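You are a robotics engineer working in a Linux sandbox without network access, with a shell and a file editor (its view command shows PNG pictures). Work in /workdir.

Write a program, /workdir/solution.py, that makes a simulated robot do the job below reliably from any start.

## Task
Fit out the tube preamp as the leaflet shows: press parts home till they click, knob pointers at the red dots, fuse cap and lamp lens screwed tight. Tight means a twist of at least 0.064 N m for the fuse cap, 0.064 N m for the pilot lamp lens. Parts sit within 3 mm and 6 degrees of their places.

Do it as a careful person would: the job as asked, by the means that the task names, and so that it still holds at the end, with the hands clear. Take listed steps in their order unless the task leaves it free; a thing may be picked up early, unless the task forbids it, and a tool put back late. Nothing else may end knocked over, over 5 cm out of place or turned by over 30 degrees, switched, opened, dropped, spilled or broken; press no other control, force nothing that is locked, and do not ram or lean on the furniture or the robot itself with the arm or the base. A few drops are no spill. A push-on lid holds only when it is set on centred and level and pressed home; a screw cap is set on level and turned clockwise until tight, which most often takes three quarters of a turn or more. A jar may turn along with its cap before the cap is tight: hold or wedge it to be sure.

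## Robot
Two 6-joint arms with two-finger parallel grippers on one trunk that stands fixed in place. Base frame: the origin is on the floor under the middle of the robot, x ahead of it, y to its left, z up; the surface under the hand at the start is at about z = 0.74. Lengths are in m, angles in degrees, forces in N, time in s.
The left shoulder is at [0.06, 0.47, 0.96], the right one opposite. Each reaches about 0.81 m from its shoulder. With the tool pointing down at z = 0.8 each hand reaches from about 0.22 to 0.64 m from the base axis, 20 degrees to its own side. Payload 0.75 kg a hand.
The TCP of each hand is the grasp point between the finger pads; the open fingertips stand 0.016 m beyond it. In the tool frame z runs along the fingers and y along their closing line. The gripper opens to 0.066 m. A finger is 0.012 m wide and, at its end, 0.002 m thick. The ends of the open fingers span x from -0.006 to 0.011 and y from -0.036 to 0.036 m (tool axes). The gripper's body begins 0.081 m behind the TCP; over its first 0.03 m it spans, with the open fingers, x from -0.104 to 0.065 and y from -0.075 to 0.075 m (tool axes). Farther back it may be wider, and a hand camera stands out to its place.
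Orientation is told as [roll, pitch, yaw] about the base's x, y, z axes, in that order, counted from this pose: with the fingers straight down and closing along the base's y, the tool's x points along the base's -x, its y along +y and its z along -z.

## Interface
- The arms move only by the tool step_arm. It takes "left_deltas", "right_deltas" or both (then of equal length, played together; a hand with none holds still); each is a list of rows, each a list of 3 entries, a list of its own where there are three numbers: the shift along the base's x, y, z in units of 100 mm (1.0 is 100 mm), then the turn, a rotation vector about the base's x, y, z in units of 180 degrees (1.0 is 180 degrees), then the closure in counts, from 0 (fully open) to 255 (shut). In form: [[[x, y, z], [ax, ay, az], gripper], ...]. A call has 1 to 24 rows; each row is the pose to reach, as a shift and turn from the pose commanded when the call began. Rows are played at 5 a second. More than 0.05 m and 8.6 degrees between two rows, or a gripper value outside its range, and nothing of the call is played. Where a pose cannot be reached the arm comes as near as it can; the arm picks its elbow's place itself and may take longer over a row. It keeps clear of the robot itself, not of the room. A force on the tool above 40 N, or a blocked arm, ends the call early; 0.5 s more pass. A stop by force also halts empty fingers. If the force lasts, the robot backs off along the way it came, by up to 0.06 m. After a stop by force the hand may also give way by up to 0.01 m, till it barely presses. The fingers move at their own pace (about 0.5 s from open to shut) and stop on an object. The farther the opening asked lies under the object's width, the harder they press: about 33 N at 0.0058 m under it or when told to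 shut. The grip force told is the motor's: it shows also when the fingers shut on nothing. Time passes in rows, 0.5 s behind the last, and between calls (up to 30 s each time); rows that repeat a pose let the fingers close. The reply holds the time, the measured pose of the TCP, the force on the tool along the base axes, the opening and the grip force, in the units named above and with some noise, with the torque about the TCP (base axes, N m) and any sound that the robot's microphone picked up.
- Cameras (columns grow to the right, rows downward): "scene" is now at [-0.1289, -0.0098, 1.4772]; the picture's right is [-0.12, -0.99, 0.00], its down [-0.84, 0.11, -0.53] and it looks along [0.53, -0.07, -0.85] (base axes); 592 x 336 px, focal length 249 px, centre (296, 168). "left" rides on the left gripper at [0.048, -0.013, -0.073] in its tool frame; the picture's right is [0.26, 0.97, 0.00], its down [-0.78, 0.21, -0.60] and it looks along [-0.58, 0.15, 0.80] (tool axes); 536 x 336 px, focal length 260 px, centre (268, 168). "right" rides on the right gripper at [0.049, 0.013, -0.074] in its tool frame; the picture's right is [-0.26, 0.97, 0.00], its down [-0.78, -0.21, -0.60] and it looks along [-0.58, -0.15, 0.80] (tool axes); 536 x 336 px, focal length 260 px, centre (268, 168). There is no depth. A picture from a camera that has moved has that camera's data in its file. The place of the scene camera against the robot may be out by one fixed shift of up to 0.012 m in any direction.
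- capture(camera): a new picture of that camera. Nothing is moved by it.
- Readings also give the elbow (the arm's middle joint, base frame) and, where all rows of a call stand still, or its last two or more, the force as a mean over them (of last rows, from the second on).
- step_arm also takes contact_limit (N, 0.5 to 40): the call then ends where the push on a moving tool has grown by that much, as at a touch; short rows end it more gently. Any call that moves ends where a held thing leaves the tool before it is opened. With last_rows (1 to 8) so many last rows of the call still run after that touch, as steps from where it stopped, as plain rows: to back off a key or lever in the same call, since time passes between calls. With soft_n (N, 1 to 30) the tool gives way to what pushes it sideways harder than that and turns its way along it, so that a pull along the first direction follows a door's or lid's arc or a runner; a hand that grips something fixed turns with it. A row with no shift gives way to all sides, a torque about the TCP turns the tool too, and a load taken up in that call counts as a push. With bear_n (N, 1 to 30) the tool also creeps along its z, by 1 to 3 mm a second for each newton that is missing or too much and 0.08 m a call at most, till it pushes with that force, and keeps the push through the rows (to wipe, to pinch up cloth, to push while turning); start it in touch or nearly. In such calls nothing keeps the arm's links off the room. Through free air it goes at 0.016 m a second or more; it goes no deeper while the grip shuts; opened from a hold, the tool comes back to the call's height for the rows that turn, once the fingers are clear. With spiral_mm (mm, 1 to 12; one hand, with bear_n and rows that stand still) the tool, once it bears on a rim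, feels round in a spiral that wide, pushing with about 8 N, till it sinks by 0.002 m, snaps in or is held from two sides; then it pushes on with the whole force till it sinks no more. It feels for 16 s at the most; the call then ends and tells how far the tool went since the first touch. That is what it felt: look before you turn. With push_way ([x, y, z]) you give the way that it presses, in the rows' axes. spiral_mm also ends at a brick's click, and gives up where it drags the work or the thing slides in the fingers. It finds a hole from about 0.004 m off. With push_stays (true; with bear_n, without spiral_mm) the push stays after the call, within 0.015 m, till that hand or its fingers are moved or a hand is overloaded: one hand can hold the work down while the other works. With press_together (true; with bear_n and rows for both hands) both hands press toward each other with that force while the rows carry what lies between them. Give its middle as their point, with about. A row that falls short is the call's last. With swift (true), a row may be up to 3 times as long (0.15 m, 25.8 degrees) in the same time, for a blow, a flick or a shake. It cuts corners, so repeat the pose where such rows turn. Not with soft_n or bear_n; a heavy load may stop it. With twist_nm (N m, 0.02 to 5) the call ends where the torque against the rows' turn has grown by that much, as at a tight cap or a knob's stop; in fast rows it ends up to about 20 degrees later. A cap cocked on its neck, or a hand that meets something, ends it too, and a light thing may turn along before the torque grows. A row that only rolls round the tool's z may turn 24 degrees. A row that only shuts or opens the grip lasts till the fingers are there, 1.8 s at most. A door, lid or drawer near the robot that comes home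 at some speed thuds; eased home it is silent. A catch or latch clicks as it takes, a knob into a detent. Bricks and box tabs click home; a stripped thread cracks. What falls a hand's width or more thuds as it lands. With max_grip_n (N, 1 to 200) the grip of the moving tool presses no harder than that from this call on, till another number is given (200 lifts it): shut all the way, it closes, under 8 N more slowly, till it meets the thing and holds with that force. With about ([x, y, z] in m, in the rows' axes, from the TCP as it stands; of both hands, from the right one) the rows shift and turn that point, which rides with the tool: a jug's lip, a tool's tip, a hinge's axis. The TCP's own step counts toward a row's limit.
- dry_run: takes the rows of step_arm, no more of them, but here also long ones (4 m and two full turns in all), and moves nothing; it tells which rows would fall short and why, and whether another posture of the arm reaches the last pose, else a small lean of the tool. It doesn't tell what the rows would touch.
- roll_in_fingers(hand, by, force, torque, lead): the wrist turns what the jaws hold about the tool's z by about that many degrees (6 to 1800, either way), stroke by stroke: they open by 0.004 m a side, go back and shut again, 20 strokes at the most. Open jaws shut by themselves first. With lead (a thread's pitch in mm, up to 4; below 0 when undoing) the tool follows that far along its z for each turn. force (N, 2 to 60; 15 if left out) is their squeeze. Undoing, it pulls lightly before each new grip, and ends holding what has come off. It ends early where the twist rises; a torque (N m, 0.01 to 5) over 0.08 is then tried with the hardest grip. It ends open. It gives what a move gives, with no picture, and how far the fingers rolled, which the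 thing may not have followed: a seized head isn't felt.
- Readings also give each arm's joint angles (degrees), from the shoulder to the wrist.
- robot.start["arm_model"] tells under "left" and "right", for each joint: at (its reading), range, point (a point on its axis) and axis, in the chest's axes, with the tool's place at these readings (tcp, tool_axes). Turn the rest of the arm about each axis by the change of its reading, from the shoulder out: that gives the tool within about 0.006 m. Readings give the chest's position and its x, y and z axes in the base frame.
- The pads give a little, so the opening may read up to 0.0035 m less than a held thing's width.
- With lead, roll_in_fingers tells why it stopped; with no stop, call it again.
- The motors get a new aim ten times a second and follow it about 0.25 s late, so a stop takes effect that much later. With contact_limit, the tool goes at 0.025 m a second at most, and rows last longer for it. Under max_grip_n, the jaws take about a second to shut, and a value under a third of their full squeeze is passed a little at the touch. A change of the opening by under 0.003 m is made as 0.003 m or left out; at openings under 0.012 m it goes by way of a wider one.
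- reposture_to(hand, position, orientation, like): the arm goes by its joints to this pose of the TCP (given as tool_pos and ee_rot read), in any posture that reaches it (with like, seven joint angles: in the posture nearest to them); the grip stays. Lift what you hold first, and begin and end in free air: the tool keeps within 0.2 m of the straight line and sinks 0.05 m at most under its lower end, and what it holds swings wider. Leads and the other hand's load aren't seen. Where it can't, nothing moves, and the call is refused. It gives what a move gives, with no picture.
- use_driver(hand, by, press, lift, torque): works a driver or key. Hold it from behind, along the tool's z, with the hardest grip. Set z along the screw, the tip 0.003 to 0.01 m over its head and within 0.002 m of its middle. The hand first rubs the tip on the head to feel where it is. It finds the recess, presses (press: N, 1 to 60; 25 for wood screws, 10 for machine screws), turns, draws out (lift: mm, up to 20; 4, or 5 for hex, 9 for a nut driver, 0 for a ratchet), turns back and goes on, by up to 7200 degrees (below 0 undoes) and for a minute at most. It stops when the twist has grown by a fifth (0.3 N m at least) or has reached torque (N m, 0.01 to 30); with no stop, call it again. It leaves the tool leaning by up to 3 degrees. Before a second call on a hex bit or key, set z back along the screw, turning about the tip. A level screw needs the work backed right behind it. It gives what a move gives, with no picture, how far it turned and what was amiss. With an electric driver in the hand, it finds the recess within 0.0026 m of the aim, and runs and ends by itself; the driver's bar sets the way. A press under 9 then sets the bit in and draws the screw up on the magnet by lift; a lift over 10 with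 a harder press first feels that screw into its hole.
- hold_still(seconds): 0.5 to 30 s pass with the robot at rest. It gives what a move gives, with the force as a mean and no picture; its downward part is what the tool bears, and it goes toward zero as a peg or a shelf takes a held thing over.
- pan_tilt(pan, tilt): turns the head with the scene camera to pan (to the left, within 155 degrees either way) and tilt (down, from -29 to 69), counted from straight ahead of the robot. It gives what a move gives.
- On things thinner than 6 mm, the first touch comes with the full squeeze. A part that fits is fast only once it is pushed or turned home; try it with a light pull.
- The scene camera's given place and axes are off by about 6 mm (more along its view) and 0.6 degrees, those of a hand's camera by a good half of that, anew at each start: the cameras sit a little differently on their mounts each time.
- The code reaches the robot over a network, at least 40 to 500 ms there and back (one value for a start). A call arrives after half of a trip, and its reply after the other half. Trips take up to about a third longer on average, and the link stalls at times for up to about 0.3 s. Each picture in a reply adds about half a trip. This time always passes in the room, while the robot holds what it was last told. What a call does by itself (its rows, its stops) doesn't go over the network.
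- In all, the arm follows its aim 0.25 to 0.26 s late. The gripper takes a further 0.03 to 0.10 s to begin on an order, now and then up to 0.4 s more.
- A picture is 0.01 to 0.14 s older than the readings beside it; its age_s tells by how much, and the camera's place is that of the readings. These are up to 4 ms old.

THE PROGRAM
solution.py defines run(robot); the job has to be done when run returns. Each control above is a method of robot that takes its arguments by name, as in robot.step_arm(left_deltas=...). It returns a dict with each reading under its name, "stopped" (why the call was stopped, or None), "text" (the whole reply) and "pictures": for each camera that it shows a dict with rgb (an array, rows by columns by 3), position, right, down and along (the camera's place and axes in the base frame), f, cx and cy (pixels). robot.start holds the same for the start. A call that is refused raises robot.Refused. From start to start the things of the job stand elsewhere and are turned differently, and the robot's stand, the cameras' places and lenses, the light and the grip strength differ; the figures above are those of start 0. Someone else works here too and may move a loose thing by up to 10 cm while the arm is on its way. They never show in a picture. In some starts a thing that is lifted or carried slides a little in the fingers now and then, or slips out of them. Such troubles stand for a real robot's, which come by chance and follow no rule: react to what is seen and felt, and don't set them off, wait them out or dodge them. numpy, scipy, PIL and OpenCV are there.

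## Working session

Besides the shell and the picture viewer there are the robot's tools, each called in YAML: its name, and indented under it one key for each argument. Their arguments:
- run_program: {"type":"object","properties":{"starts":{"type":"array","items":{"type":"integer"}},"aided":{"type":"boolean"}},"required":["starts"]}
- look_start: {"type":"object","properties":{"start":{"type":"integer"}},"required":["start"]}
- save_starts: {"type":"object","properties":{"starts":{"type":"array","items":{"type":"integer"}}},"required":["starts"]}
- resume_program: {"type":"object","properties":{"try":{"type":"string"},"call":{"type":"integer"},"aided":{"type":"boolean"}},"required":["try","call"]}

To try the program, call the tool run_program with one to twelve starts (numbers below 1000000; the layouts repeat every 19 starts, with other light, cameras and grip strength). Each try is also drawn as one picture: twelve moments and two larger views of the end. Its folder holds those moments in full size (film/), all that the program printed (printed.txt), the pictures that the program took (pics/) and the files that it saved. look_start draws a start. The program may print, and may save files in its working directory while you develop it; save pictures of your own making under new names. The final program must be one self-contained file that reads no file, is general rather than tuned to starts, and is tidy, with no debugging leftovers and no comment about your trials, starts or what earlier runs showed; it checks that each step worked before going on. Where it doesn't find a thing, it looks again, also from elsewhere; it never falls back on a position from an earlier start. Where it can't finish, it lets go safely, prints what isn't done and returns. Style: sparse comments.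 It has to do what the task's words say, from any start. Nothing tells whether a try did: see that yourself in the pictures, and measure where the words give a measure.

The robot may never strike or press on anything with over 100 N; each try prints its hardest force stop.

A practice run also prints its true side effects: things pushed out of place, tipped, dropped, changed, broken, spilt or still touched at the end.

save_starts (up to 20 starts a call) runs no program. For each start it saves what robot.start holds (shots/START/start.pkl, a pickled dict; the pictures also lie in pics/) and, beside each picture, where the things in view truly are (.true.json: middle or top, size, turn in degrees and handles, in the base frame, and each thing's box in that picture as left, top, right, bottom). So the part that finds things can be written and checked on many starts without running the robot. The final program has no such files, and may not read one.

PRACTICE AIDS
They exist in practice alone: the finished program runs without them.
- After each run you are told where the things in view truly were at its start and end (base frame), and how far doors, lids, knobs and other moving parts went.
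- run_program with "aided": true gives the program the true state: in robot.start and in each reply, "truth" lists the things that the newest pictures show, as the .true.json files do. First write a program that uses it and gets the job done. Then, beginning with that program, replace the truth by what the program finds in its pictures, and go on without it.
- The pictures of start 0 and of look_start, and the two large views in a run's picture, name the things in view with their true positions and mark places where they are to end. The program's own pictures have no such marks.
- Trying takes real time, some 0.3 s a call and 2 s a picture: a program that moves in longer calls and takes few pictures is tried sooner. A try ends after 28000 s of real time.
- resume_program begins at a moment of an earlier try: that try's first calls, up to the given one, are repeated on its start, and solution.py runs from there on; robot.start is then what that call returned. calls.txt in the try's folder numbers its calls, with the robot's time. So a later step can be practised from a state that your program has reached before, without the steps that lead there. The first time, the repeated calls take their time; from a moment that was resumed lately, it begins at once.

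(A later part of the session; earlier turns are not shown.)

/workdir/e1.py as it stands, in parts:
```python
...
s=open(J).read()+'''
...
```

run_program:
  starts: [46,51,52,54,55,59,60,61,62,63,64,65]

```text
start 46: the program ran to its end; ended at 1195 s after 657 calls; force stops 0; side effects: none; picture: runs/031_start46/film.png
truly, at the start (base frame, m): preamp chassis middle [0.515, 0.029, 0.808], turned -90.0 degrees; small vacuum tube middle [0.476, 0.329, 0.788], turned -90.0 degrees; tube shield middle [0.665, -0.187, 0.783], turned -90.0 degrees; small vacuum tube middle [0.476, 0.264, 0.788], turned -90.0 degrees; tube shield middle [0.665, -0.247, 0.783], turned -90.0 degrees; small vacuum tube middle [0.536, 0.329, 0.788], turned -90.0 degrees; tube shield middle [0.603, -0.186, 0.783], turned -90.0 degrees; small vacuum tube middle [0.536, 0.264, 0.788], turned -90.0 degrees; tube shield middle [0.603, -0.246, 0.783], turned -90.0 degrees; input transformer middle [0.606, 0.334, 0.788], turned -90.0 degrees; input transformer middle [0.606, 0.259, 0.788], turned -90.0 degrees; large rectifier tube middle [0.669, 0.296, 0.8], turned -90.0 degrees; gain knob middle [0.53, -0.186, 0.761], turned -90.0 degrees; level knob middle [0.53, -0.246, 0.761], turned -90.0 degrees; gain knob middle [0.465, -0.186, 0.761], turned -90.0 degrees; level knob middle [0.465, -0.246, 0.761], turned -90.0 degrees
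truly, at the end (base frame, m): preamp chassis middle [0.515, 0.029, 0.808], turned -90.0 degrees; tube shield middle [0.517, 0.157, 0.834], turned -91.0 degrees; tube shield middle [0.517, 0.107, 0.834], turned -91.0 degrees; tube shield middle [0.517, 0.057, 0.834], turned -89.0 degrees; tube shield middle [0.517, 0.007, 0.834], turned -91.0 degrees; input transformer middle [0.577, 0.079, 0.833], turned -91.0 degrees; input transformer middle [0.577, 0.144, 0.833], turned -90.0 degrees; large rectifier tube middle [0.577, 0.007, 0.844], turned -89.0 degrees; gain knob middle [0.453, 0.049, 0.814], turned -89.0 degrees; level knob middle [0.453, -0.001, 0.814], turned -89.0 degrees; gain knob middle [0.453, 0.157, 0.814], turned -90.0 degrees; level knob middle [0.453, 0.107, 0.814], turned -90.0 degrees; fuse cap middle [0.456, -0.102, 0.826], turned -67.0 degrees; pilot lamp lens middle [0.456, -0.054, 0.815], turned -64.0 degrees; tube preamp work board middle [0.56, 0.029, 0.753], turned -90.0 degrees
All parts are fitted.

start 51: the program ran to its end; ended at 1511 s after 656 calls; force stops 0; side effects: none; picture: runs/031_start51/film.png
truly, at the start (base frame, m): preamp chassis middle [0.529, 0.05, 0.808], turned -90.0 degrees; small vacuum tube middle [0.489, 0.35, 0.788], turned -90.0 degrees; tube shield middle [0.679, -0.165, 0.783], turned -90.0 degrees; small vacuum tube middle [0.489, 0.285, 0.788], turned -90.0 degrees; tube shield middle [0.679, -0.225, 0.783], turned -90.0 degrees; small vacuum tube middle [0.549, 0.35, 0.788], turned -90.0 degrees; tube shield middle [0.617, -0.165, 0.783], turned -90.0 degrees; small vacuum tube middle [0.549, 0.285, 0.788], turned -90.0 degrees; tube shield middle [0.617, -0.225,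 0.783], turned -90.0 degrees; input transformer middle [0.619, 0.355, 0.788], turned -90.0 degrees; input transformer middle [0.619, 0.28, 0.788], turned -90.0 degrees; large rectifier tube middle [0.682, 0.318, 0.8], turned -90.0 degrees; gain knob middle [0.544, -0.165, 0.761], turned -90.0 degrees; level knob middle [0.544, -0.225, 0.761], turned -90.0 degrees; gain knob middle [0.479, -0.165, 0.761], turned -90.0 degrees; level knob middle [0.479, -0.225, 0.761], turned -90.0 degrees
truly, at the end (base frame, m): preamp chassis middle [0.529, 0.05, 0.808], turned -90.0 degrees; tube shield middle [0.531, 0.178, 0.834], turned -88.0 degrees; tube shield middle [0.531, 0.128, 0.834], turned -88.0 degrees; tube shield middle [0.531, 0.078, 0.834], turned -85.0 degrees; tube shield middle [0.531, 0.028, 0.834], turned -95.0 degrees; input transformer middle [0.591, 0.1, 0.833], turned -90.0 degrees; input transformer middle [0.591, 0.165, 0.833], turned -90.0 degrees; large rectifier tube middle [0.591, 0.028, 0.844], turned -91.0 degrees; gain knob middle [0.467, 0.07, 0.814], turned -89.0 degrees; level knob middle [0.467, 0.02, 0.814], turned -89.0 degrees; gain knob middle [0.467, 0.178, 0.814], turned -89.0 degrees; level knob middle [0.467, 0.128, 0.814], turned -91.0 degrees; fuse cap middle [0.471, -0.081, 0.826], turned -78.0 degrees; pilot lamp lens middle [0.471, -0.033, 0.815], turned -63.0 degrees; tube preamp work board middle [0.574, 0.05, 0.753], turned -90.0 degrees
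GAIN 1: the gain knob is no longer where it was
All parts are fitted.

start 52: the program ran to its end; ended at 1164 s after 643 calls; force stops 0; side effects: none; picture: runs/031_start52/film.png
truly, at the start (base frame, m): preamp chassis middle [0.529, 0.05, 0.808], turned -90.0 degrees; small vacuum tube middle [0.489, 0.35, 0.788], turned -90.0 degrees; tube shield middle [0.679, -0.165, 0.783], turned -90.0 degrees; small vacuum tube middle [0.489, 0.285, 0.788], turned -90.0 degrees; tube shield middle [0.679, -0.225, 0.783], turned -90.0 degrees; small vacuum tube middle [0.549, 0.35, 0.788], turned -90.0 degrees; tube shield middle [0.617, -0.165, 0.783], turned -90.0 degrees; small vacuum tube middle [0.549, 0.285, 0.788], turned -90.0 degrees; tube shield middle [0.617, -0.225, 0.783], turned -90.0 degrees; input transformer middle [0.619, 0.355, 0.788], turned -90.0 degrees; input transformer middle [0.619, 0.28, 0.788], turned -90.0 degrees; large rectifier tube middle [0.682, 0.318, 0.8], turned -90.0 degrees; gain knob middle [0.544, -0.165, 0.761], turned -90.0 degrees; level knob middle [0.544, -0.225, 0.761], turned -90.0 degrees; gain knob middle [0.479, -0.165, 0.761], turned -90.0 degrees; level knob middle [0.479, -0.225, 0.761], turned -90.0 degrees
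truly, at the end (base frame, m): preamp chassis middle [0.529, 0.05, 0.808], turned -90.0 degrees; tube shield middle [0.531, 0.178, 0.834], turned -89.0 degrees; tube shield middle [0.531, 0.128, 0.834], turned -86.0 degrees; tube shield middle [0.531, 0.078, 0.834], turned -88.0 degrees; tube shield middle [0.531, 0.028, 0.834], turned -89.0 degrees; input transformer middle [0.591, 0.1, 0.833], turned -90.0 degrees; input transformer middle [0.591, 0.165, 0.833], turned -90.0 degrees; large rectifier tube middle [0.591, 0.028, 0.844], turned -90.0 degrees; gain knob middle [0.467, 0.07, 0.814], turned -90.0 degrees; level knob middle [0.467, 0.02, 0.814], turned -90.0 degrees; gain knob middle [0.467, 0.178, 0.814], turned -89.0 degrees; level knob middle [0.467, 0.128, 0.814], turned -91.0 degrees; fuse cap middle [0.471, -0.081, 0.826], turned -64.0 degrees; pilot lamp lens middle [0.471, -0.033, 0.815], turned -59.0 degrees; tube preamp work board middle [0.574, 0.05, 0.753], turned -90.0 degrees
All parts are fitted.

start 54: the program ran to its end; ended at 1251 s after 637 calls; force stops 0; side effects: none; picture: runs/031_start54/film.png
truly, at the start (base frame, m): preamp chassis middle [0.529, 0.05, 0.808], turned -90.0 degrees; small vacuum tube middle [0.489, 0.35, 0.788], turned -90.0 degrees; tube shield middle [0.679, -0.165, 0.783], turned -90.0 degrees; small vacuum tube middle [0.489, 0.285, 0.788], turned -90.0 degrees; tube shield middle [0.679, -0.225, 0.783], turned -90.0 degrees; small vacuum tube middle [0.549, 0.35, 0.788], turned -90.0 degrees; tube shield middle [0.617, -0.165, 0.783], turned -90.0 degrees; small vacuum tube middle [0.549, 0.285, 0.788], turned -90.0 degrees; tube shield middle [0.617, -0.225, 0.783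], turned -90.0 degrees; input transformer middle [0.619, 0.355, 0.788], turned -90.0 degrees; input transformer middle [0.619, 0.28, 0.788], turned -90.0 degrees; large rectifier tube middle [0.682, 0.318, 0.8], turned -90.0 degrees; gain knob middle [0.544, -0.165, 0.761], turned -90.0 degrees; level knob middle [0.544, -0.225, 0.761], turned -90.0 degrees; gain knob middle [0.479, -0.165, 0.761], turned -90.0 degrees; level knob middle [0.479, -0.225, 0.761], turned -90.0 degrees
truly, at the end (base frame, m): preamp chassis middle [0.528, 0.05, 0.808], turned -90.0 degrees; tube shield middle [0.531, 0.178, 0.834], turned -90.0 degrees; tube shield middle [0.53, 0.128, 0.834], turned -90.0 degrees; tube shield middle [0.53, 0.078, 0.834], turned -89.0 degrees; tube shield middle [0.53, 0.028, 0.834], turned -90.0 degrees; input transformer middle [0.59, 0.099, 0.833], turned -90.0 degrees; input transformer middle [0.591, 0.164, 0.833], turned -90.0 degrees; large rectifier tube middle [0.59, 0.027, 0.844], turned -91.0 degrees; gain knob middle [0.466, 0.07, 0.814], turned -90.0 degrees; level knob middle [0.466, 0.02, 0.814], turned -88.0 degrees; gain knob middle [0.467, 0.178, 0.814], turned -89.0 degrees; level knob middle [0.466, 0.128, 0.814], turned -92.0 degrees; fuse cap middle [0.469, -0.081, 0.826], turned -66.0 degrees; pilot lamp lens middle [0.469, -0.033, 0.815], turned -62.0 degrees; tube preamp work board middle [0.574, 0.05, 0.753], turned -90.0 degrees
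All parts are fitted.

start 55: the program ran to its end; ended at 1189 s after 625 calls; force stops 0; side effects: none; picture: runs/031_start55/film.png
truly, at the start (base frame, m): preamp chassis middle [0.52, 0.058, 0.808], turned -88.0 degrees; small vacuum tube middle [0.47, 0.357, 0.788], turned -88.0 degrees; tube shield middle [0.677, -0.152, 0.783], turned -88.0 degrees; small vacuum tube middle [0.472, 0.292, 0.788], turned -88.0 degrees; tube shield middle [0.679, -0.212, 0.783], turned -88.0 degrees; small vacuum tube middle [0.53, 0.359, 0.788], turned -88.0 degrees; tube shield middle [0.615, -0.154, 0.783], turned -88.0 degrees; small vacuum tube middle [0.532, 0.294, 0.788], turned -88.0 degrees; tube shield middle [0.617, -0.214, 0.783], turned -88.0 degrees; input transformer middle [0.6, 0.366, 0.788], turned -88.0 degrees; input transformer middle [0.602, 0.291, 0.788], turned -88.0 degrees; large rectifier tube middle [0.664, 0.331, 0.8], turned -88.0 degrees; gain knob middle [0.542, -0.156, 0.761], turned -88.0 degrees; level knob middle [0.544, -0.216, 0.761], turned -88.0 degrees; gain knob middle [0.477, -0.158, 0.761], turned -88.0 degrees; level knob middle [0.479, -0.218, 0.761], turned -88.0 degrees
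truly, at the end (base frame, m): preamp chassis middle [0.519, 0.058, 0.808], turned -88.0 degrees; tube shield middle [0.518, 0.186, 0.834], turned -89.0 degrees; tube shield middle [0.519, 0.136, 0.834], turned -87.0 degrees; tube shield middle [0.521, 0.086, 0.834], turned -85.0 degrees; tube shield middle [0.522, 0.036, 0.834], turned -83.0 degrees; input transformer middle [0.58, 0.11, 0.833], turned -88.0 degrees; input transformer middle [0.578, 0.175, 0.833], turned -89.0 degrees; large rectifier tube middle [0.582, 0.038, 0.844], turned -90.0 degrees; gain knob middle [0.457, 0.076, 0.814], turned -89.0 degrees; level knob middle [0.458, 0.026, 0.814], turned -86.0 degrees; gain knob middle [0.454, 0.184, 0.814], turned -88.0 degrees; level knob middle [0.455, 0.134, 0.814], turned -87.0 degrees; fuse cap middle [0.465, -0.075, 0.826], turned -65.0 degrees; pilot lamp lens middle [0.464, -0.027, 0.815], turned -62.0 degrees; tube preamp work board middle [0.565, 0.06, 0.753], turned -88.0 degrees
All parts are fitted.

start 59: the program ran to its end; ended at 1246 s after 644 calls; force stops 0; side effects: none; picture: runs/031_start59/film.png
truly, at the start (base frame, m): preamp chassis middle [0.529, 0.05, 0.808], turned -90.0 degrees; small vacuum tube middle [0.489, 0.35, 0.788], turned -90.0 degrees; tube shield middle [0.679, -0.165, 0.783], turned -90.0 degrees; small vacuum tube middle [0.489, 0.285, 0.788], turned -90.0 degrees; tube shield middle [0.679, -0.225, 0.783], turned -90.0 degrees; small vacuum tube middle [0.549, 0.35, 0.788], turned -90.0 degrees; tube shield middle [0.617, -0.165, 0.783], turned -90.0 degrees; small vacuum tube middle [0.549, 0.285, 0.788], turned -90.0 degrees; tube shield middle [0.617, -0.225, 0.783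], turned -90.0 degrees; input transformer middle [0.619, 0.355, 0.788], turned -90.0 degrees; input transformer middle [0.619, 0.28, 0.788], turned -90.0 degrees; large rectifier tube middle [0.682, 0.318, 0.8], turned -90.0 degrees; gain knob middle [0.544, -0.165, 0.761], turned -90.0 degrees; level knob middle [0.544, -0.225, 0.761], turned -90.0 degrees; gain knob middle [0.479, -0.165, 0.761], turned -90.0 degrees; level knob middle [0.479, -0.225, 0.761], turned -90.0 degrees
truly, at the end (base frame, m): preamp chassis middle [0.529, 0.051, 0.808], turned -90.0 degrees; tube shield middle [0.531, 0.179, 0.834], turned -90.0 degrees; tube shield middle [0.531, 0.129, 0.834], turned -91.0 degrees; tube shield middle [0.531, 0.079, 0.834], turned -89.0 degrees; tube shield middle [0.531, 0.029, 0.834], turned -99.0 degrees; input transformer middle [0.591, 0.1, 0.833], turned -90.0 degrees; input transformer middle [0.591, 0.165, 0.833], turned -90.0 degrees; large rectifier tube middle [0.591, 0.028, 0.844], turned -90.0 degrees; gain knob middle [0.467, 0.071, 0.814], turned -90.0 degrees; level knob middle [0.467, 0.021, 0.814], turned -90.0 degrees; gain knob middle [0.467, 0.179, 0.814], turned -90.0 degrees; level knob middle [0.467, 0.129, 0.814], turned -89.0 degrees; fuse cap middle [0.47, -0.08, 0.826], turned -67.0 degrees; tube preamp work board middle [0.574, 0.051, 0.753], turned -90.0 degrees
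POWER: the lamp lens is no longer where it was
All parts are fitted.

start 60: the program ran to its end; ended at 1146 s after 624 calls; force stops 0; side effects: none; picture: runs/031_start60/film.png
truly, at the start (base frame, m): preamp chassis middle [0.539, 0.056, 0.808], turned -88.0 degrees; ceramic fuse middle [0.501, -0.281, 0.768], turned -88.0 degrees; small vacuum tube middle [0.489, 0.354, 0.788], turned -88.0 degrees; tube shield middle [0.697, -0.154, 0.783], turned -88.0 degrees; small vacuum tube middle [0.491, 0.289, 0.788], turned -88.0 degrees; tube shield middle [0.699, -0.214, 0.783], turned -88.0 degrees; small vacuum tube middle [0.549, 0.356, 0.788], turned -88.0 degrees; tube shield middle [0.635, -0.156, 0.783], turned -88.0 degrees; small vacuum tube middle [0.551, 0.291, 0.788], turned -88.0 degrees; tube shield middle [0.637, -0.216, 0.783], turned -88.0 degrees; input transformer middle [0.618, 0.364, 0.788], turned -88.0 degrees; input transformer middle [0.621, 0.289, 0.788], turned -88.0 degrees; large rectifier tube middle [0.683, 0.329, 0.8], turned -88.0 degrees; gain knob middle [0.562, -0.158, 0.761], turned -88.0 degrees; level knob middle [0.564, -0.218, 0.761], turned -88.0 degrees; gain knob middle [0.497, -0.161, 0.761], turned -88.0 degrees
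truly, at the end (base frame, m): preamp chassis middle [0.539, 0.056, 0.808], turned -88.0 degrees; tube shield middle [0.537, 0.184, 0.834], turned -84.0 degrees; tube shield middle [0.538, 0.134, 0.834], turned -88.0 degrees; tube shield middle [0.54, 0.084, 0.834], turned -85.0 degrees; tube shield middle [0.542, 0.034, 0.834], turned -86.0 degrees; input transformer middle [0.599, 0.108, 0.833], turned -89.0 degrees; input transformer middle [0.597, 0.173, 0.833], turned -87.0 degrees; large rectifier tube middle [0.601, 0.036, 0.844], turned -89.0 degrees; gain knob middle [0.476, 0.074, 0.814], turned -87.0 degrees; level knob middle [0.478, 0.024, 0.814], turned -87.0 degrees; gain knob middle [0.473, 0.182, 0.814], turned -88.0 degrees; level knob middle [0.474, 0.132, 0.814], turned -89.0 degrees; fuse cap middle [0.485, -0.077, 0.826], turned -66.0 degrees; pilot lamp lens middle [0.484, -0.029, 0.815], turned -62.0 degrees; tube preamp work board middle [0.584, 0.058, 0.753], turned -88.0 degrees
All parts are fitted.

start 61: the program ran to its end; ended at 1328 s after 675 calls; force stops 0; side effects: none; picture: runs/031_start61/film.png
truly, at the start (base frame, m): preamp chassis middle [0.525, 0.057, 0.808], turned -87.0 degrees; small vacuum tube middle [0.471, 0.355, 0.788], turned -87.0 degrees; tube shield middle [0.685, -0.151, 0.783], turned -87.0 degrees; small vacuum tube middle [0.474, 0.29, 0.788], turned -87.0 degrees; tube shield middle [0.688, -0.211, 0.783], turned -87.0 degrees; small vacuum tube middle [0.531, 0.357, 0.788], turned -87.0 degrees; tube shield middle [0.623, -0.154, 0.783], turned -87.0 degrees; small vacuum tube middle [0.534, 0.292, 0.788], turned -87.0 degrees; tube shield middle [0.626, -0.214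, 0.783], turned -87.0 degrees; input transformer middle [0.6, 0.366, 0.788], turned -87.0 degrees; input transformer middle [0.604, 0.291, 0.788], turned -87.0 degrees; large rectifier tube middle [0.665, 0.332, 0.8], turned -87.0 degrees; gain knob middle [0.55, -0.157, 0.761], turned -87.0 degrees; level knob middle [0.553, -0.217, 0.761], turned -87.0 degrees; gain knob middle [0.485, -0.16, 0.761], turned -87.0 degrees; level knob middle [0.488, -0.22, 0.761], turned -87.0 degrees
truly, at the end (base frame, m): preamp chassis middle [0.525, 0.057, 0.808], turned -87.0 degrees; tube shield middle [0.521, 0.185, 0.834], turned -93.0 degrees; tube shield middle [0.523, 0.135, 0.834], turned -86.0 degrees; tube shield middle [0.525, 0.085, 0.834], turned -90.0 degrees; tube shield middle [0.528, 0.035, 0.834], turned -86.0 degrees; input transformer middle [0.584, 0.11, 0.833], turned -88.0 degrees; input transformer middle [0.581, 0.175, 0.833], turned -87.0 degrees; large rectifier tube middle [0.588, 0.038, 0.844], turned -87.0 degrees; gain knob middle [0.462, 0.074, 0.814], turned -84.0 degrees; level knob middle [0.464, 0.024, 0.814], turned -88.0 degrees; gain knob middle [0.457, 0.182, 0.814], turned -88.0 degrees; level knob middle [0.459, 0.132, 0.814], turned -88.0 degrees; fuse cap middle [0.473, -0.076, 0.826], turned -66.0 degrees; pilot lamp lens middle [0.471, -0.029, 0.815], turned -59.0 degrees; tube preamp work board middle [0.57, 0.059, 0.753], turned -87.0 degrees
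All parts are fitted.

start 62: the program ran to its end; ended at 1196 s after 665 calls; force stops 0; side effects: none; picture: runs/031_start62/film.png
truly, at the start (base frame, m): preamp chassis middle [0.529, 0.05, 0.808], turned -90.0 degrees; small vacuum tube middle [0.489, 0.35, 0.788], turned -90.0 degrees; tube shield middle [0.679, -0.165, 0.783], turned -90.0 degrees; small vacuum tube middle [0.489, 0.285, 0.788], turned -90.0 degrees; tube shield middle [0.679, -0.225, 0.783], turned -90.0 degrees; small vacuum tube middle [0.549, 0.35, 0.788], turned -90.0 degrees; tube shield middle [0.617, -0.165, 0.783], turned -90.0 degrees; small vacuum tube middle [0.549, 0.285, 0.788], turned -90.0 degrees; tube shield middle [0.617, -0.225, 0.783], turned -90.0 degrees; input transformer middle [0.619, 0.355, 0.788], turned -90.0 degrees; input transformer middle [0.619, 0.28, 0.788], turned -90.0 degrees; large rectifier tube middle [0.682, 0.318, 0.8], turned -90.0 degrees; gain knob middle [0.544, -0.165, 0.761], turned -90.0 degrees; level knob middle [0.544, -0.225, 0.761], turned -90.0 degrees; gain knob middle [0.479, -0.165, 0.761], turned -90.0 degrees; level knob middle [0.479, -0.225, 0.761], turned -90.0 degrees
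truly, at the end (base frame, m): preamp chassis middle [0.529, 0.05, 0.808], turned -90.0 degrees; tube shield middle [0.531, 0.178, 0.834], turned -87.0 degrees; tube shield middle [0.531, 0.128, 0.834], turned -81.0 degrees; tube shield middle [0.531, 0.078, 0.834], turned -85.0 degrees; tube shield middle [0.531, 0.028, 0.834], turned -90.0 degrees; input transformer middle [0.591, 0.1, 0.833], turned -90.0 degrees; input transformer middle [0.591, 0.165, 0.833], turned -90.0 degrees; large rectifier tube middle [0.591, 0.028, 0.844], turned -90.0 degrees; gain knob middle [0.467, 0.07, 0.814], turned -89.0 degrees; level knob middle [0.467, 0.02, 0.814], turned -90.0 degrees; gain knob middle [0.467, 0.178, 0.814], turned -90.0 degrees; level knob middle [0.467, 0.128, 0.814], turned -89.0 degrees; fuse cap middle [0.47, -0.081, 0.826], turned -67.0 degrees; pilot lamp lens middle [0.47, -0.033, 0.815], turned -64.0 degrees; tube preamp work board middle [0.574, 0.05, 0.753], turned -90.0 degrees
All parts are fitted.

start 63: the program ran to its end; ended at 1204 s after 629 calls; force stops 0; side effects: none; picture: runs/031_start63/film.png
truly, at the start (base frame, m): preamp chassis middle [0.529, 0.05, 0.808], turned -90.0 degrees; small vacuum tube middle [0.489, 0.35, 0.788], turned -90.0 degrees; tube shield middle [0.679, -0.165, 0.783], turned -90.0 degrees; small vacuum tube middle [0.489, 0.285, 0.788], turned -90.0 degrees; tube shield middle [0.679, -0.225, 0.783], turned -90.0 degrees; small vacuum tube middle [0.549, 0.35, 0.788], turned -90.0 degrees; tube shield middle [0.617, -0.165, 0.783], turned -90.0 degrees; small vacuum tube middle [0.549, 0.285, 0.788], turned -90.0 degrees; tube shield middle [0.617, -0.225, 0.783],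 turned -90.0 degrees; input transformer middle [0.619, 0.355, 0.788], turned -90.0 degrees; input transformer middle [0.619, 0.28, 0.788], turned -90.0 degrees; large rectifier tube middle [0.682, 0.318, 0.8], turned -90.0 degrees; gain knob middle [0.544, -0.165, 0.761], turned -90.0 degrees; level knob middle [0.544, -0.225, 0.761], turned -90.0 degrees; gain knob middle [0.479, -0.165, 0.761], turned -90.0 degrees; level knob middle [0.479, -0.225, 0.761], turned -90.0 degrees
truly, at the end (base frame, m): preamp chassis middle [0.528, 0.05, 0.808], turned -90.0 degrees; tube shield middle [0.53, 0.178, 0.834], turned -90.0 degrees; tube shield middle [0.53, 0.128, 0.834], turned -91.0 degrees; tube shield middle [0.53, 0.078, 0.834], turned -83.0 degrees; tube shield middle [0.53, 0.028, 0.834], turned -89.0 degrees; input transformer middle [0.59, 0.099, 0.833], turned -90.0 degrees; input transformer middle [0.59, 0.164, 0.833], turned -90.0 degrees; large rectifier tube middle [0.59, 0.027, 0.844], turned -91.0 degrees; gain knob middle [0.466, 0.07, 0.814], turned -89.0 degrees; level knob middle [0.466, 0.02, 0.814], turned -89.0 degrees; gain knob middle [0.466, 0.178, 0.814], turned -90.0 degrees; level knob middle [0.466, 0.128, 0.814], turned -89.0 degrees; fuse cap middle [0.47, -0.081, 0.826], turned -66.0 degrees; pilot lamp lens middle [0.47, -0.033, 0.815], turned -61.0 degrees; tube preamp work board middle [0.574, 0.05, 0.753], turned -90.0 degrees
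All parts are fitted.

start 64: the program ran to its end; ended at 1250 s after 667 calls; force stops 0; side effects: none; picture: runs/031_start64/film.png
truly, at the start (base frame, m): preamp chassis middle [0.529, 0.05, 0.808], turned -90.0 degrees; small vacuum tube middle [0.489, 0.35, 0.788], turned -90.0 degrees; tube shield middle [0.679, -0.165, 0.783], turned -90.0 degrees; small vacuum tube middle [0.489, 0.285, 0.788], turned -90.0 degrees; tube shield middle [0.679, -0.225, 0.783], turned -90.0 degrees; small vacuum tube middle [0.549, 0.35, 0.788], turned -90.0 degrees; tube shield middle [0.617, -0.165, 0.783], turned -90.0 degrees; small vacuum tube middle [0.549, 0.285, 0.788], turned -90.0 degrees; tube shield middle [0.617, -0.225, 0.783], turned -90.0 degrees; input transformer middle [0.619, 0.355, 0.788], turned -90.0 degrees; input transformer middle [0.619, 0.28, 0.788], turned -90.0 degrees; large rectifier tube middle [0.682, 0.318, 0.8], turned -90.0 degrees; gain knob middle [0.544, -0.165, 0.761], turned -90.0 degrees; level knob middle [0.544, -0.225, 0.761], turned -90.0 degrees; gain knob middle [0.479, -0.165, 0.761], turned -90.0 degrees; level knob middle [0.479, -0.225, 0.761], turned -90.0 degrees
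truly, at the end (base frame, m): preamp chassis middle [0.529, 0.05, 0.808], turned -90.0 degrees; tube shield middle [0.531, 0.178, 0.834], turned -89.0 degrees; tube shield middle [0.531, 0.128, 0.834], turned -89.0 degrees; tube shield middle [0.531, 0.078, 0.834], turned -85.0 degrees; tube shield middle [0.531, 0.028, 0.834], turned -90.0 degrees; input transformer middle [0.591, 0.1, 0.833], turned -90.0 degrees; input transformer middle [0.591, 0.165, 0.833], turned -90.0 degrees; large rectifier tube middle [0.591, 0.028, 0.844], turned -90.0 degrees; gain knob middle [0.467, 0.07, 0.814], turned -90.0 degrees; level knob middle [0.467, 0.02, 0.814], turned -91.0 degrees; gain knob middle [0.467, 0.178, 0.814], turned -90.0 degrees; level knob middle [0.467, 0.128, 0.814], turned -89.0 degrees; fuse cap middle [0.471, -0.081, 0.826], turned -65.0 degrees; tube preamp work board middle [0.574, 0.05, 0.753], turned -90.0 degrees
All parts are fitted.

start 65: the program ran to its end; ended at 1214 s after 662 calls; force stops 0; side effects: none; picture: runs/031_start65/film.png
truly, at the start (base frame, m): preamp chassis middle [0.515, 0.029, 0.808], turned -90.0 degrees; ceramic fuse middle [0.464, -0.306, 0.768], turned -90.0 degrees; small vacuum tube middle [0.476, 0.329, 0.788], turned -90.0 degrees; tube shield middle [0.665, -0.187, 0.783], turned -90.0 degrees; small vacuum tube middle [0.476, 0.264, 0.788], turned -90.0 degrees; tube shield middle [0.665, -0.247, 0.783], turned -90.0 degrees; small vacuum tube middle [0.536, 0.329, 0.788], turned -90.0 degrees; tube shield middle [0.603, -0.186, 0.783], turned -90.0 degrees; small vacuum tube middle [0.536, 0.264, 0.788], turned -90.0 degrees; tube shield middle [0.603, -0.246, 0.783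], turned -90.0 degrees; input transformer middle [0.606, 0.334, 0.788], turned -90.0 degrees; input transformer middle [0.606, 0.259, 0.788], turned -90.0 degrees; large rectifier tube middle [0.669, 0.296, 0.8], turned -90.0 degrees; gain knob middle [0.53, -0.186, 0.761], turned -90.0 degrees; level knob middle [0.53, -0.246, 0.761], turned -90.0 degrees; gain knob middle [0.465, -0.186, 0.761], turned -90.0 degrees
truly, at the end (base frame, m): preamp chassis middle [0.514, 0.028, 0.808], turned -90.0 degrees; tube shield middle [0.517, 0.156, 0.834], turned -90.0 degrees; tube shield middle [0.517, 0.106, 0.834], turned -91.0 degrees; tube shield middle [0.517, 0.056, 0.834], turned -88.0 degrees; tube shield middle [0.516, 0.006, 0.834], turned -93.0 degrees; input transformer middle [0.577, 0.078, 0.833], turned -91.0 degrees; input transformer middle [0.577, 0.143, 0.833], turned -90.0 degrees; large rectifier tube middle [0.576, 0.006, 0.844], turned -89.0 degrees; gain knob middle [0.452, 0.049, 0.814], turned -89.0 degrees; level knob middle [0.452, -0.001, 0.814], turned -90.0 degrees; gain knob middle [0.453, 0.157, 0.814], turned -91.0 degrees; level knob middle [0.453, 0.107, 0.814], turned -90.0 degrees; fuse cap middle [0.456, -0.102, 0.826], turned -67.0 degrees; pilot lamp lens middle [0.456, -0.054, 0.815], turned -62.0 degrees; tube preamp work board middle [0.56, 0.028, 0.753], turned -90.0 degrees
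All parts are fitted.
```

View /workdir/runs/031_start59/film.png

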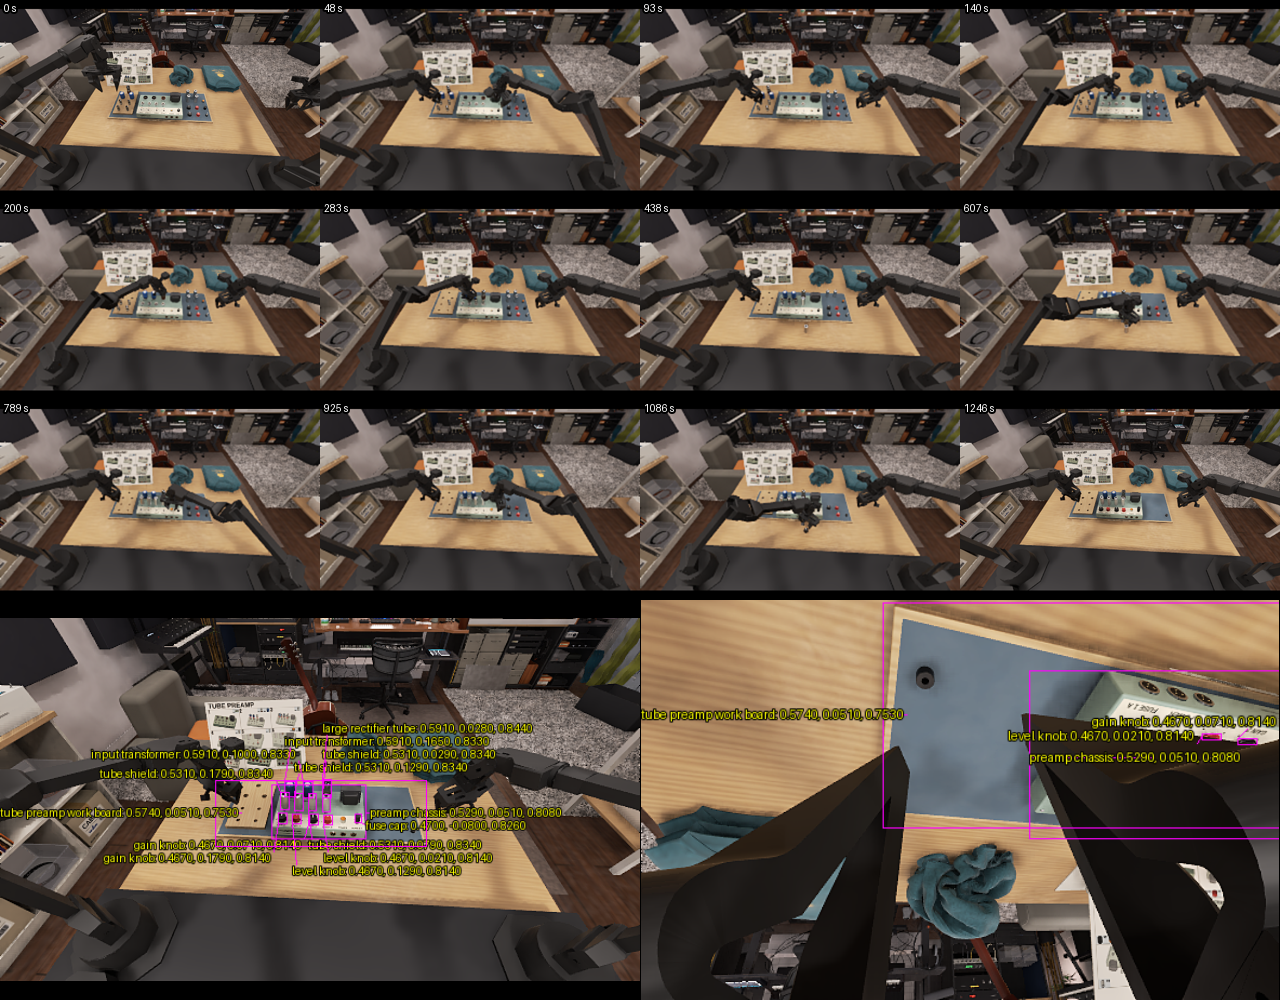

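View /workdir/runs/031_start64/film.png

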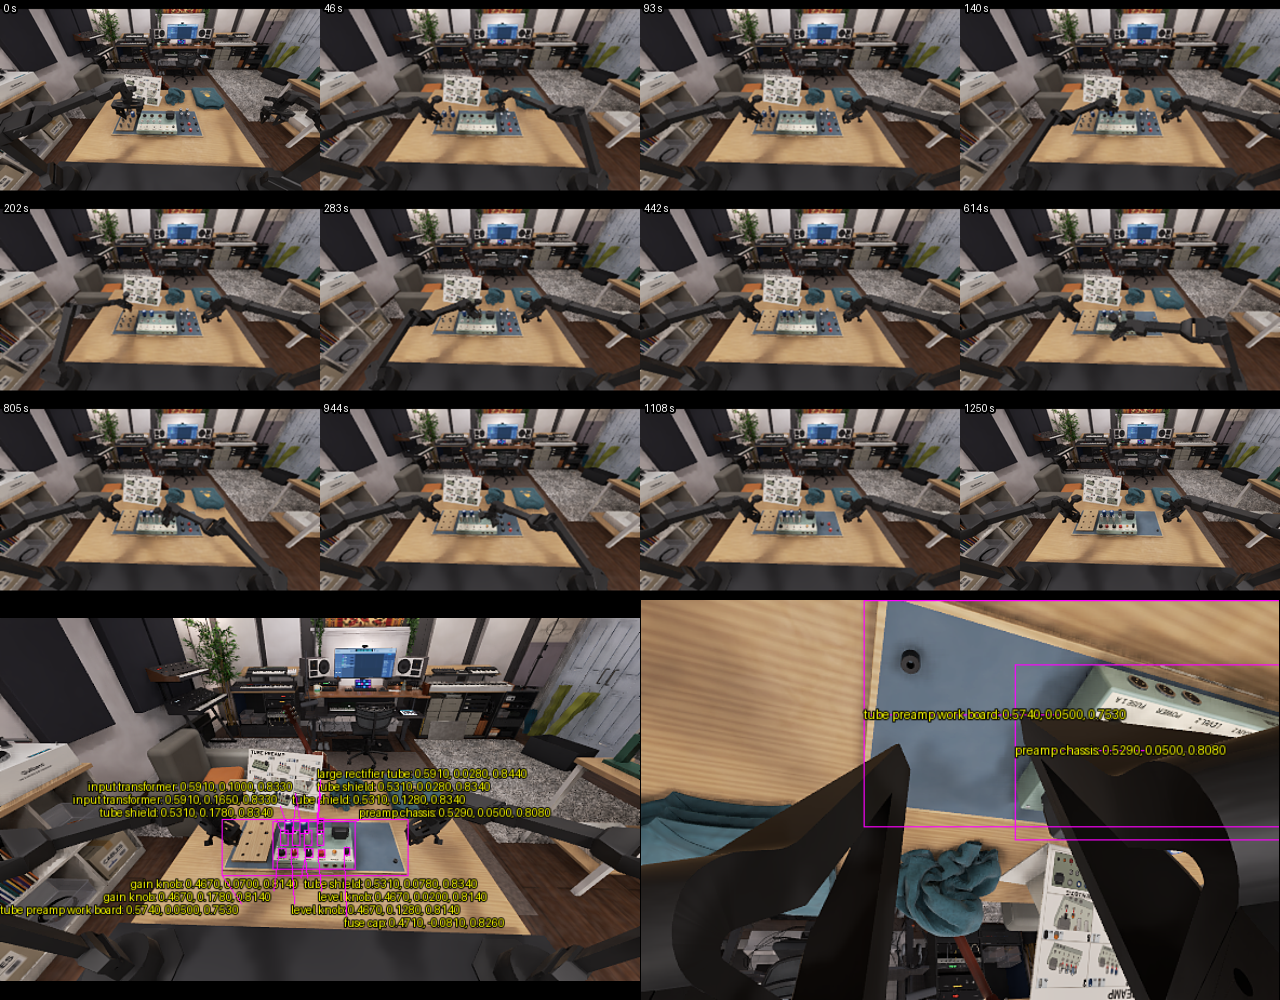

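```bash
cd /workdir; ls runs/031_start59 runs/031_start59/film; ls runs/031_start59/pics | tail -8; cat runs/031_start59/printed.txt | tail; tail -5 runs/031_start59/calls.txt
```

```text
runs/031_start59:
calls.txt
film
film.png
pics
printed.txt
solution.py

runs/031_start59/film:
00_0s.png
01_48s.png
02_93s.png
03_140s.png
04_200s.png
05_283s.png
06_438s.png
07_607s.png
08_789s.png
09_925s.png
10_1086s.png
11_1246s.png
690_right.json
690_right.png
693_right.json
693_right.png
695_right.json
695_right.png
699_right.json
699_right.png
POWER: the lamp lens is no longer where it was
All parts are fitted.
640 1237.5 s step_arm
641 1239.5 s step_arm
642 1239.7 s capture
643 1241.7 s step_arm
644 1245.6 s step_arm
```

```bash
cd /workdir && cat > endm.py <<'EOF'
import sys,glob,cv2,numpy as np
run=sys.argv[1]; back=int(sys.argv[2]) if len(sys.argv)>2 else 1
ims=[]
for d in sorted(glob.glob(f'runs/{run}_start*'),key=lambda s:int(s.split('start')[1])):
    ps=sorted(glob.glob(d+'/pics/*_right.png'),key=lambda s:int(s.split('/')[-1].split('_')[0]))
    im=cv2.imread(ps[-back]); cv2.putText(im,d.split('start')[1],(5,25),0,0.9,(0,255,255),2); ims.append(im)
while len(ims)%3: ims.append(0*ims[0])
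cv2.imwrite('v/end.png',np.vstack([np.hstack(ims[i:i+3]) for i in range(0,len(ims),3)]))
EOF
python3 endm.py 031 2
```

```text
(no output)
```

View /workdir/v/end.png

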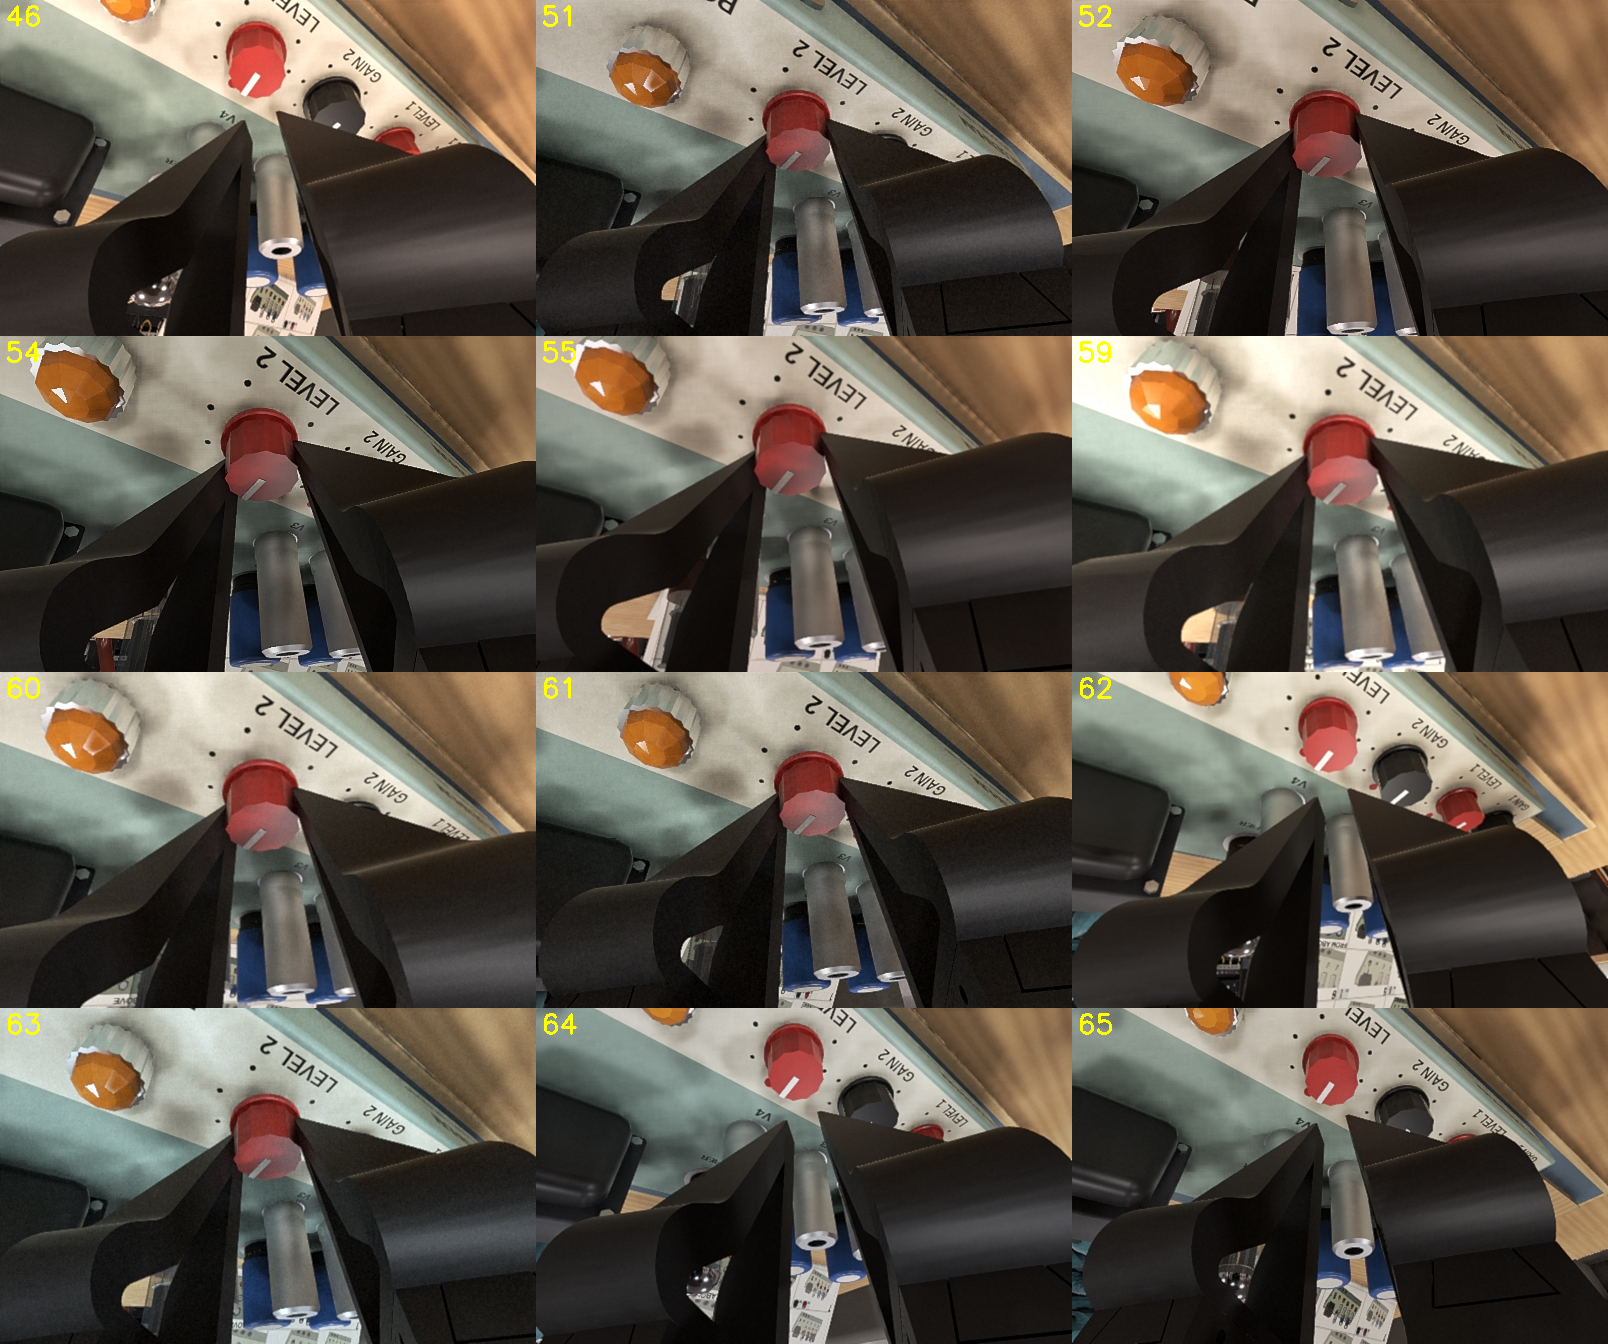

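```bash
cd /workdir && cat plan.sh; echo ----; cat plan_.py | head -120; echo ----; cat mk.sh; echo ----; cat lg.sh; echo ----; grep -n '#dev' src/*.py; echo; cat src/z_run.py; cat ed.py
```

```text
#!/bin/bash
cd /workdir; python3 - "$1" > plan_.py <<'F'
import pickle,sys
P=eval(sys.argv[1]); K={}
for n in P:
    s=pickle.load(open(f'shots/{n}/start.pkl','rb')); K[n]=round(s['left_tool_pos'][0]*1e4+s['right_tool_pos'][1]*1e4)
print('PLAN, KEYS =',P,',',K)
F
cat plan_.py; ./mk.sh devrec.py plan_.py sect.py
----
PLAN, KEYS = {10: [('fit', 11, 0.5), ('fit', 13, 0.6), ('fit', 14, 0.4)], 17: [('fit', 0, 0.4), ('fit', 2, 0.7), ('fit', 5, 0.5)], 3: [('fit', 3, 0.2), ('fit', 4, 0.35), ('fit', 8, 0.4)], 5: [('fit', 0, 0.1), ('fit', 1, 0.7), ('fit', 12, 0.2)], 7: [('fit', 0, 0.25), ('fit', 2, 0.1), ('fit', 15, 0.2)], 9: [('fit', 0, 0.6), ('fit', 3, 0.5), ('fit', 7, 0.15)], 16: [('fit', 0, 0.1), ('fit', 1, 0.1), ('fit', 11, 0.2)], 18: [('fit', 0, 0.15), ('fit', 6, 0.1), ('fit', 17, 0.8)]} , {10: -3112, 17: -2897, 3: 2880, 5: 3649, 7: -3871, 9: 2711, 16: -2920, 18: -3102}
----
#!/bin/bash
cd /workdir; cat src/[a-y]_*.py "$@" > solution.py; python3 -c "import ast;ast.parse(open('solution.py').read())"; wc -l solution.py
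----
#!/bin/bash
# lg.sh run [regex to drop]
sed -e 's/bias \[0.0 0.0 0.0\] //; s/  */ /g; s/\[ /[/g; s/-0\.0/0/g; s/0\.0/0/g; s/(right hand)//; s/(left hand)//; s/the force on the tool passed its limit/LIMIT/; s/(the readings are from after the stop)//' /workdir/runs/$1/log.txt | grep -Ev "${2:-zzz}" | cut -c1-${3:-170}
----
src/c_fit.py:360:        REC['fit'] = merits.max(), unmoved  #dev
src/d_arm.py:58:        self.force = reading('contact_force')  #dev
src/d_arm.py:265:        REC['truth'] = reply.get('truth'); reply.get('heard') and say('   >> capture heard', reply['heard'])  #dev
src/g_job.py:108:        tag('stock')  #dev
src/g_job.py:143:                say('replaced', weakest.pose[:3, 3] / MM)  #dev
src/g_job.py:147:            say('found %.2f' % score, kind.name, T[:3, 3] / MM)  #dev
src/g_job.py:192:        places = oracle(self, kind, places, fallen)  #dev
src/g_job.py:202:        tag('examine')  #dev
src/g_job.py:211:            say('examined %.2f' % score, middle[0] / MM, 'h%.0f l%.0f' % bearings(T), truth_of(self, kind, T))  #dev
src/g_job.py:237:        say('locate %.2f' % merit, (T - part.pose)[:3, 3] / MM, 'yaw %.0f' % yaw_of(T), truth_of(self, kind, T))  #dev
src/g_job.py:250:        say('load %.2f %.2f' % REC['fit'], 'moved', unscrew(held @ inv(pose(None, -PAD) @ self.held))[[0, 2, 4]] / [MM, MM, DEG], 'tilt %.0f' % tilt_of(part.pose), 'yaw %.0f' % yaw_of(part.pose), 'bias', (self.tool - self.arm.tool)[:3, 3] / MM, truth_of(self, part.kind, part.pose))  #dev
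src/g_job.py:268:            say('inspect %.2f' % scores.max(), (part.pose - seat.pose)[:3, 3] / MM, 'yaw %.1f' % yaw_of(part.pose), truth_of(self, kind, part.pose))  #dev
src/g_job.py:280:        say('move' if move.goal[2, 3] > RACK else 'relay', describe((grasp, move.put)))  #dev
src/g_job.py:286:        tag('pre')  #dev
src/g_job.py:291:        tag('at')  #dev
src/g_job.py:298:            say('grasp error', error / MM)  #dev
src/g_job.py:304:        tag('shut')  #dev
src/g_job.py:313:        tag('lift')  #dev
src/g_job.py:322:        say('width %.1f' % (arm.width / MM))  #dev
src/g_job.py:334:        tag('high')  #dev
src/g_job.py:339:        tag('down')  #dev
src/g_job.py:341:        say('lowered', (self.foot - goal[:3, 3]) / MM, 'tilt %.1f' % tilt_of(self.tool @ self.held), 'F', self.arm.force)  #dev
src/g_job.py:417:                say('nudged', (self.foot - seat.pose[:3, 3]) / MM, 'F', arm.force)  #dev
src/g_job.py:423:                say('entered', (self.foot - seat.pose[:3, 3]) / MM, 'F', arm.force)  #dev
src/g_job.py:427:            tag('high')  #dev
src/g_job.py:436:            say('push', force, self.tool[:3, 3] / MM, self.arm.force)  #dev
src/g_job.py:449:        tag('press')  #dev
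src/g_job.py:450:        say('goal', describe([goal]))  #dev
src/g_job.py:455:        say('touch', (apply(self.tool, tips) - top) / MM, arm.force)  #dev
src/g_job.py:457:        say('pressed', (apply(self.tool, tips) - top) / MM, arm.force)  #dev
src/g_job.py:460:        tag('after')  #dev
src/g_job.py:465:        tag('point')  #dev
src/g_job.py:472:                say('off %.1f' % off)  #dev
src/g_job.py:491:        tag('screw')  #dev
src/g_job.py:492:        say('heading %.0f tilt %d' % (heading, tilt))  #dev
src/g_job.py:501:            say('start', error / MM, (apply(self.tool, PAD) - apply(start, PAD)) / MM)  #dev
src/g_job.py:510:            say('stroke %.0f' % (100 * twists[-1]), 'F', arm.force, 'w %.1f' % (arm.width / MM))  #dev
src/g_job.py:542:        say('DONE')  #dev
src/g_job.py:576:        tag('after')  #dev
src/g_job.py:583:            step(seat)  #dev



def run(robot):
    job, left = None, list(SEATS)
    try:
        job = Job(robot)
        job.look_around()
        while left:
            job.fit(left[0])
            left.pop(0)
    except Exception as why:
        print(f'Stopped: {why}.')
    try:
        if job:
            job.park()
    except Exception as why:
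        print(f'The hand is not parked: {why}.')
    undone = ', '.join(f'{seat.kind.name} at {seat.name}' for seat in left)
    print(f'Not done: {undone}.' if left else 'All parts are fitted.')
def sub(f,a,b):
    s=open(f).read(); assert s.count(a)>=1,(f,a); open(f,'w').write(s.replace(a,b))
def between(f,a,b,new):
    s=open(f).read(); i=s.index(a); j=s.index(b,i); open(f,'w').write(s[:i]+new+s[j:])
A,B,C,E,P,J='src/d_arm.py','src/b_see.py','src/c_fit.py','src/e_cell.py','src/f_plan.py','src/g_job.py'
```

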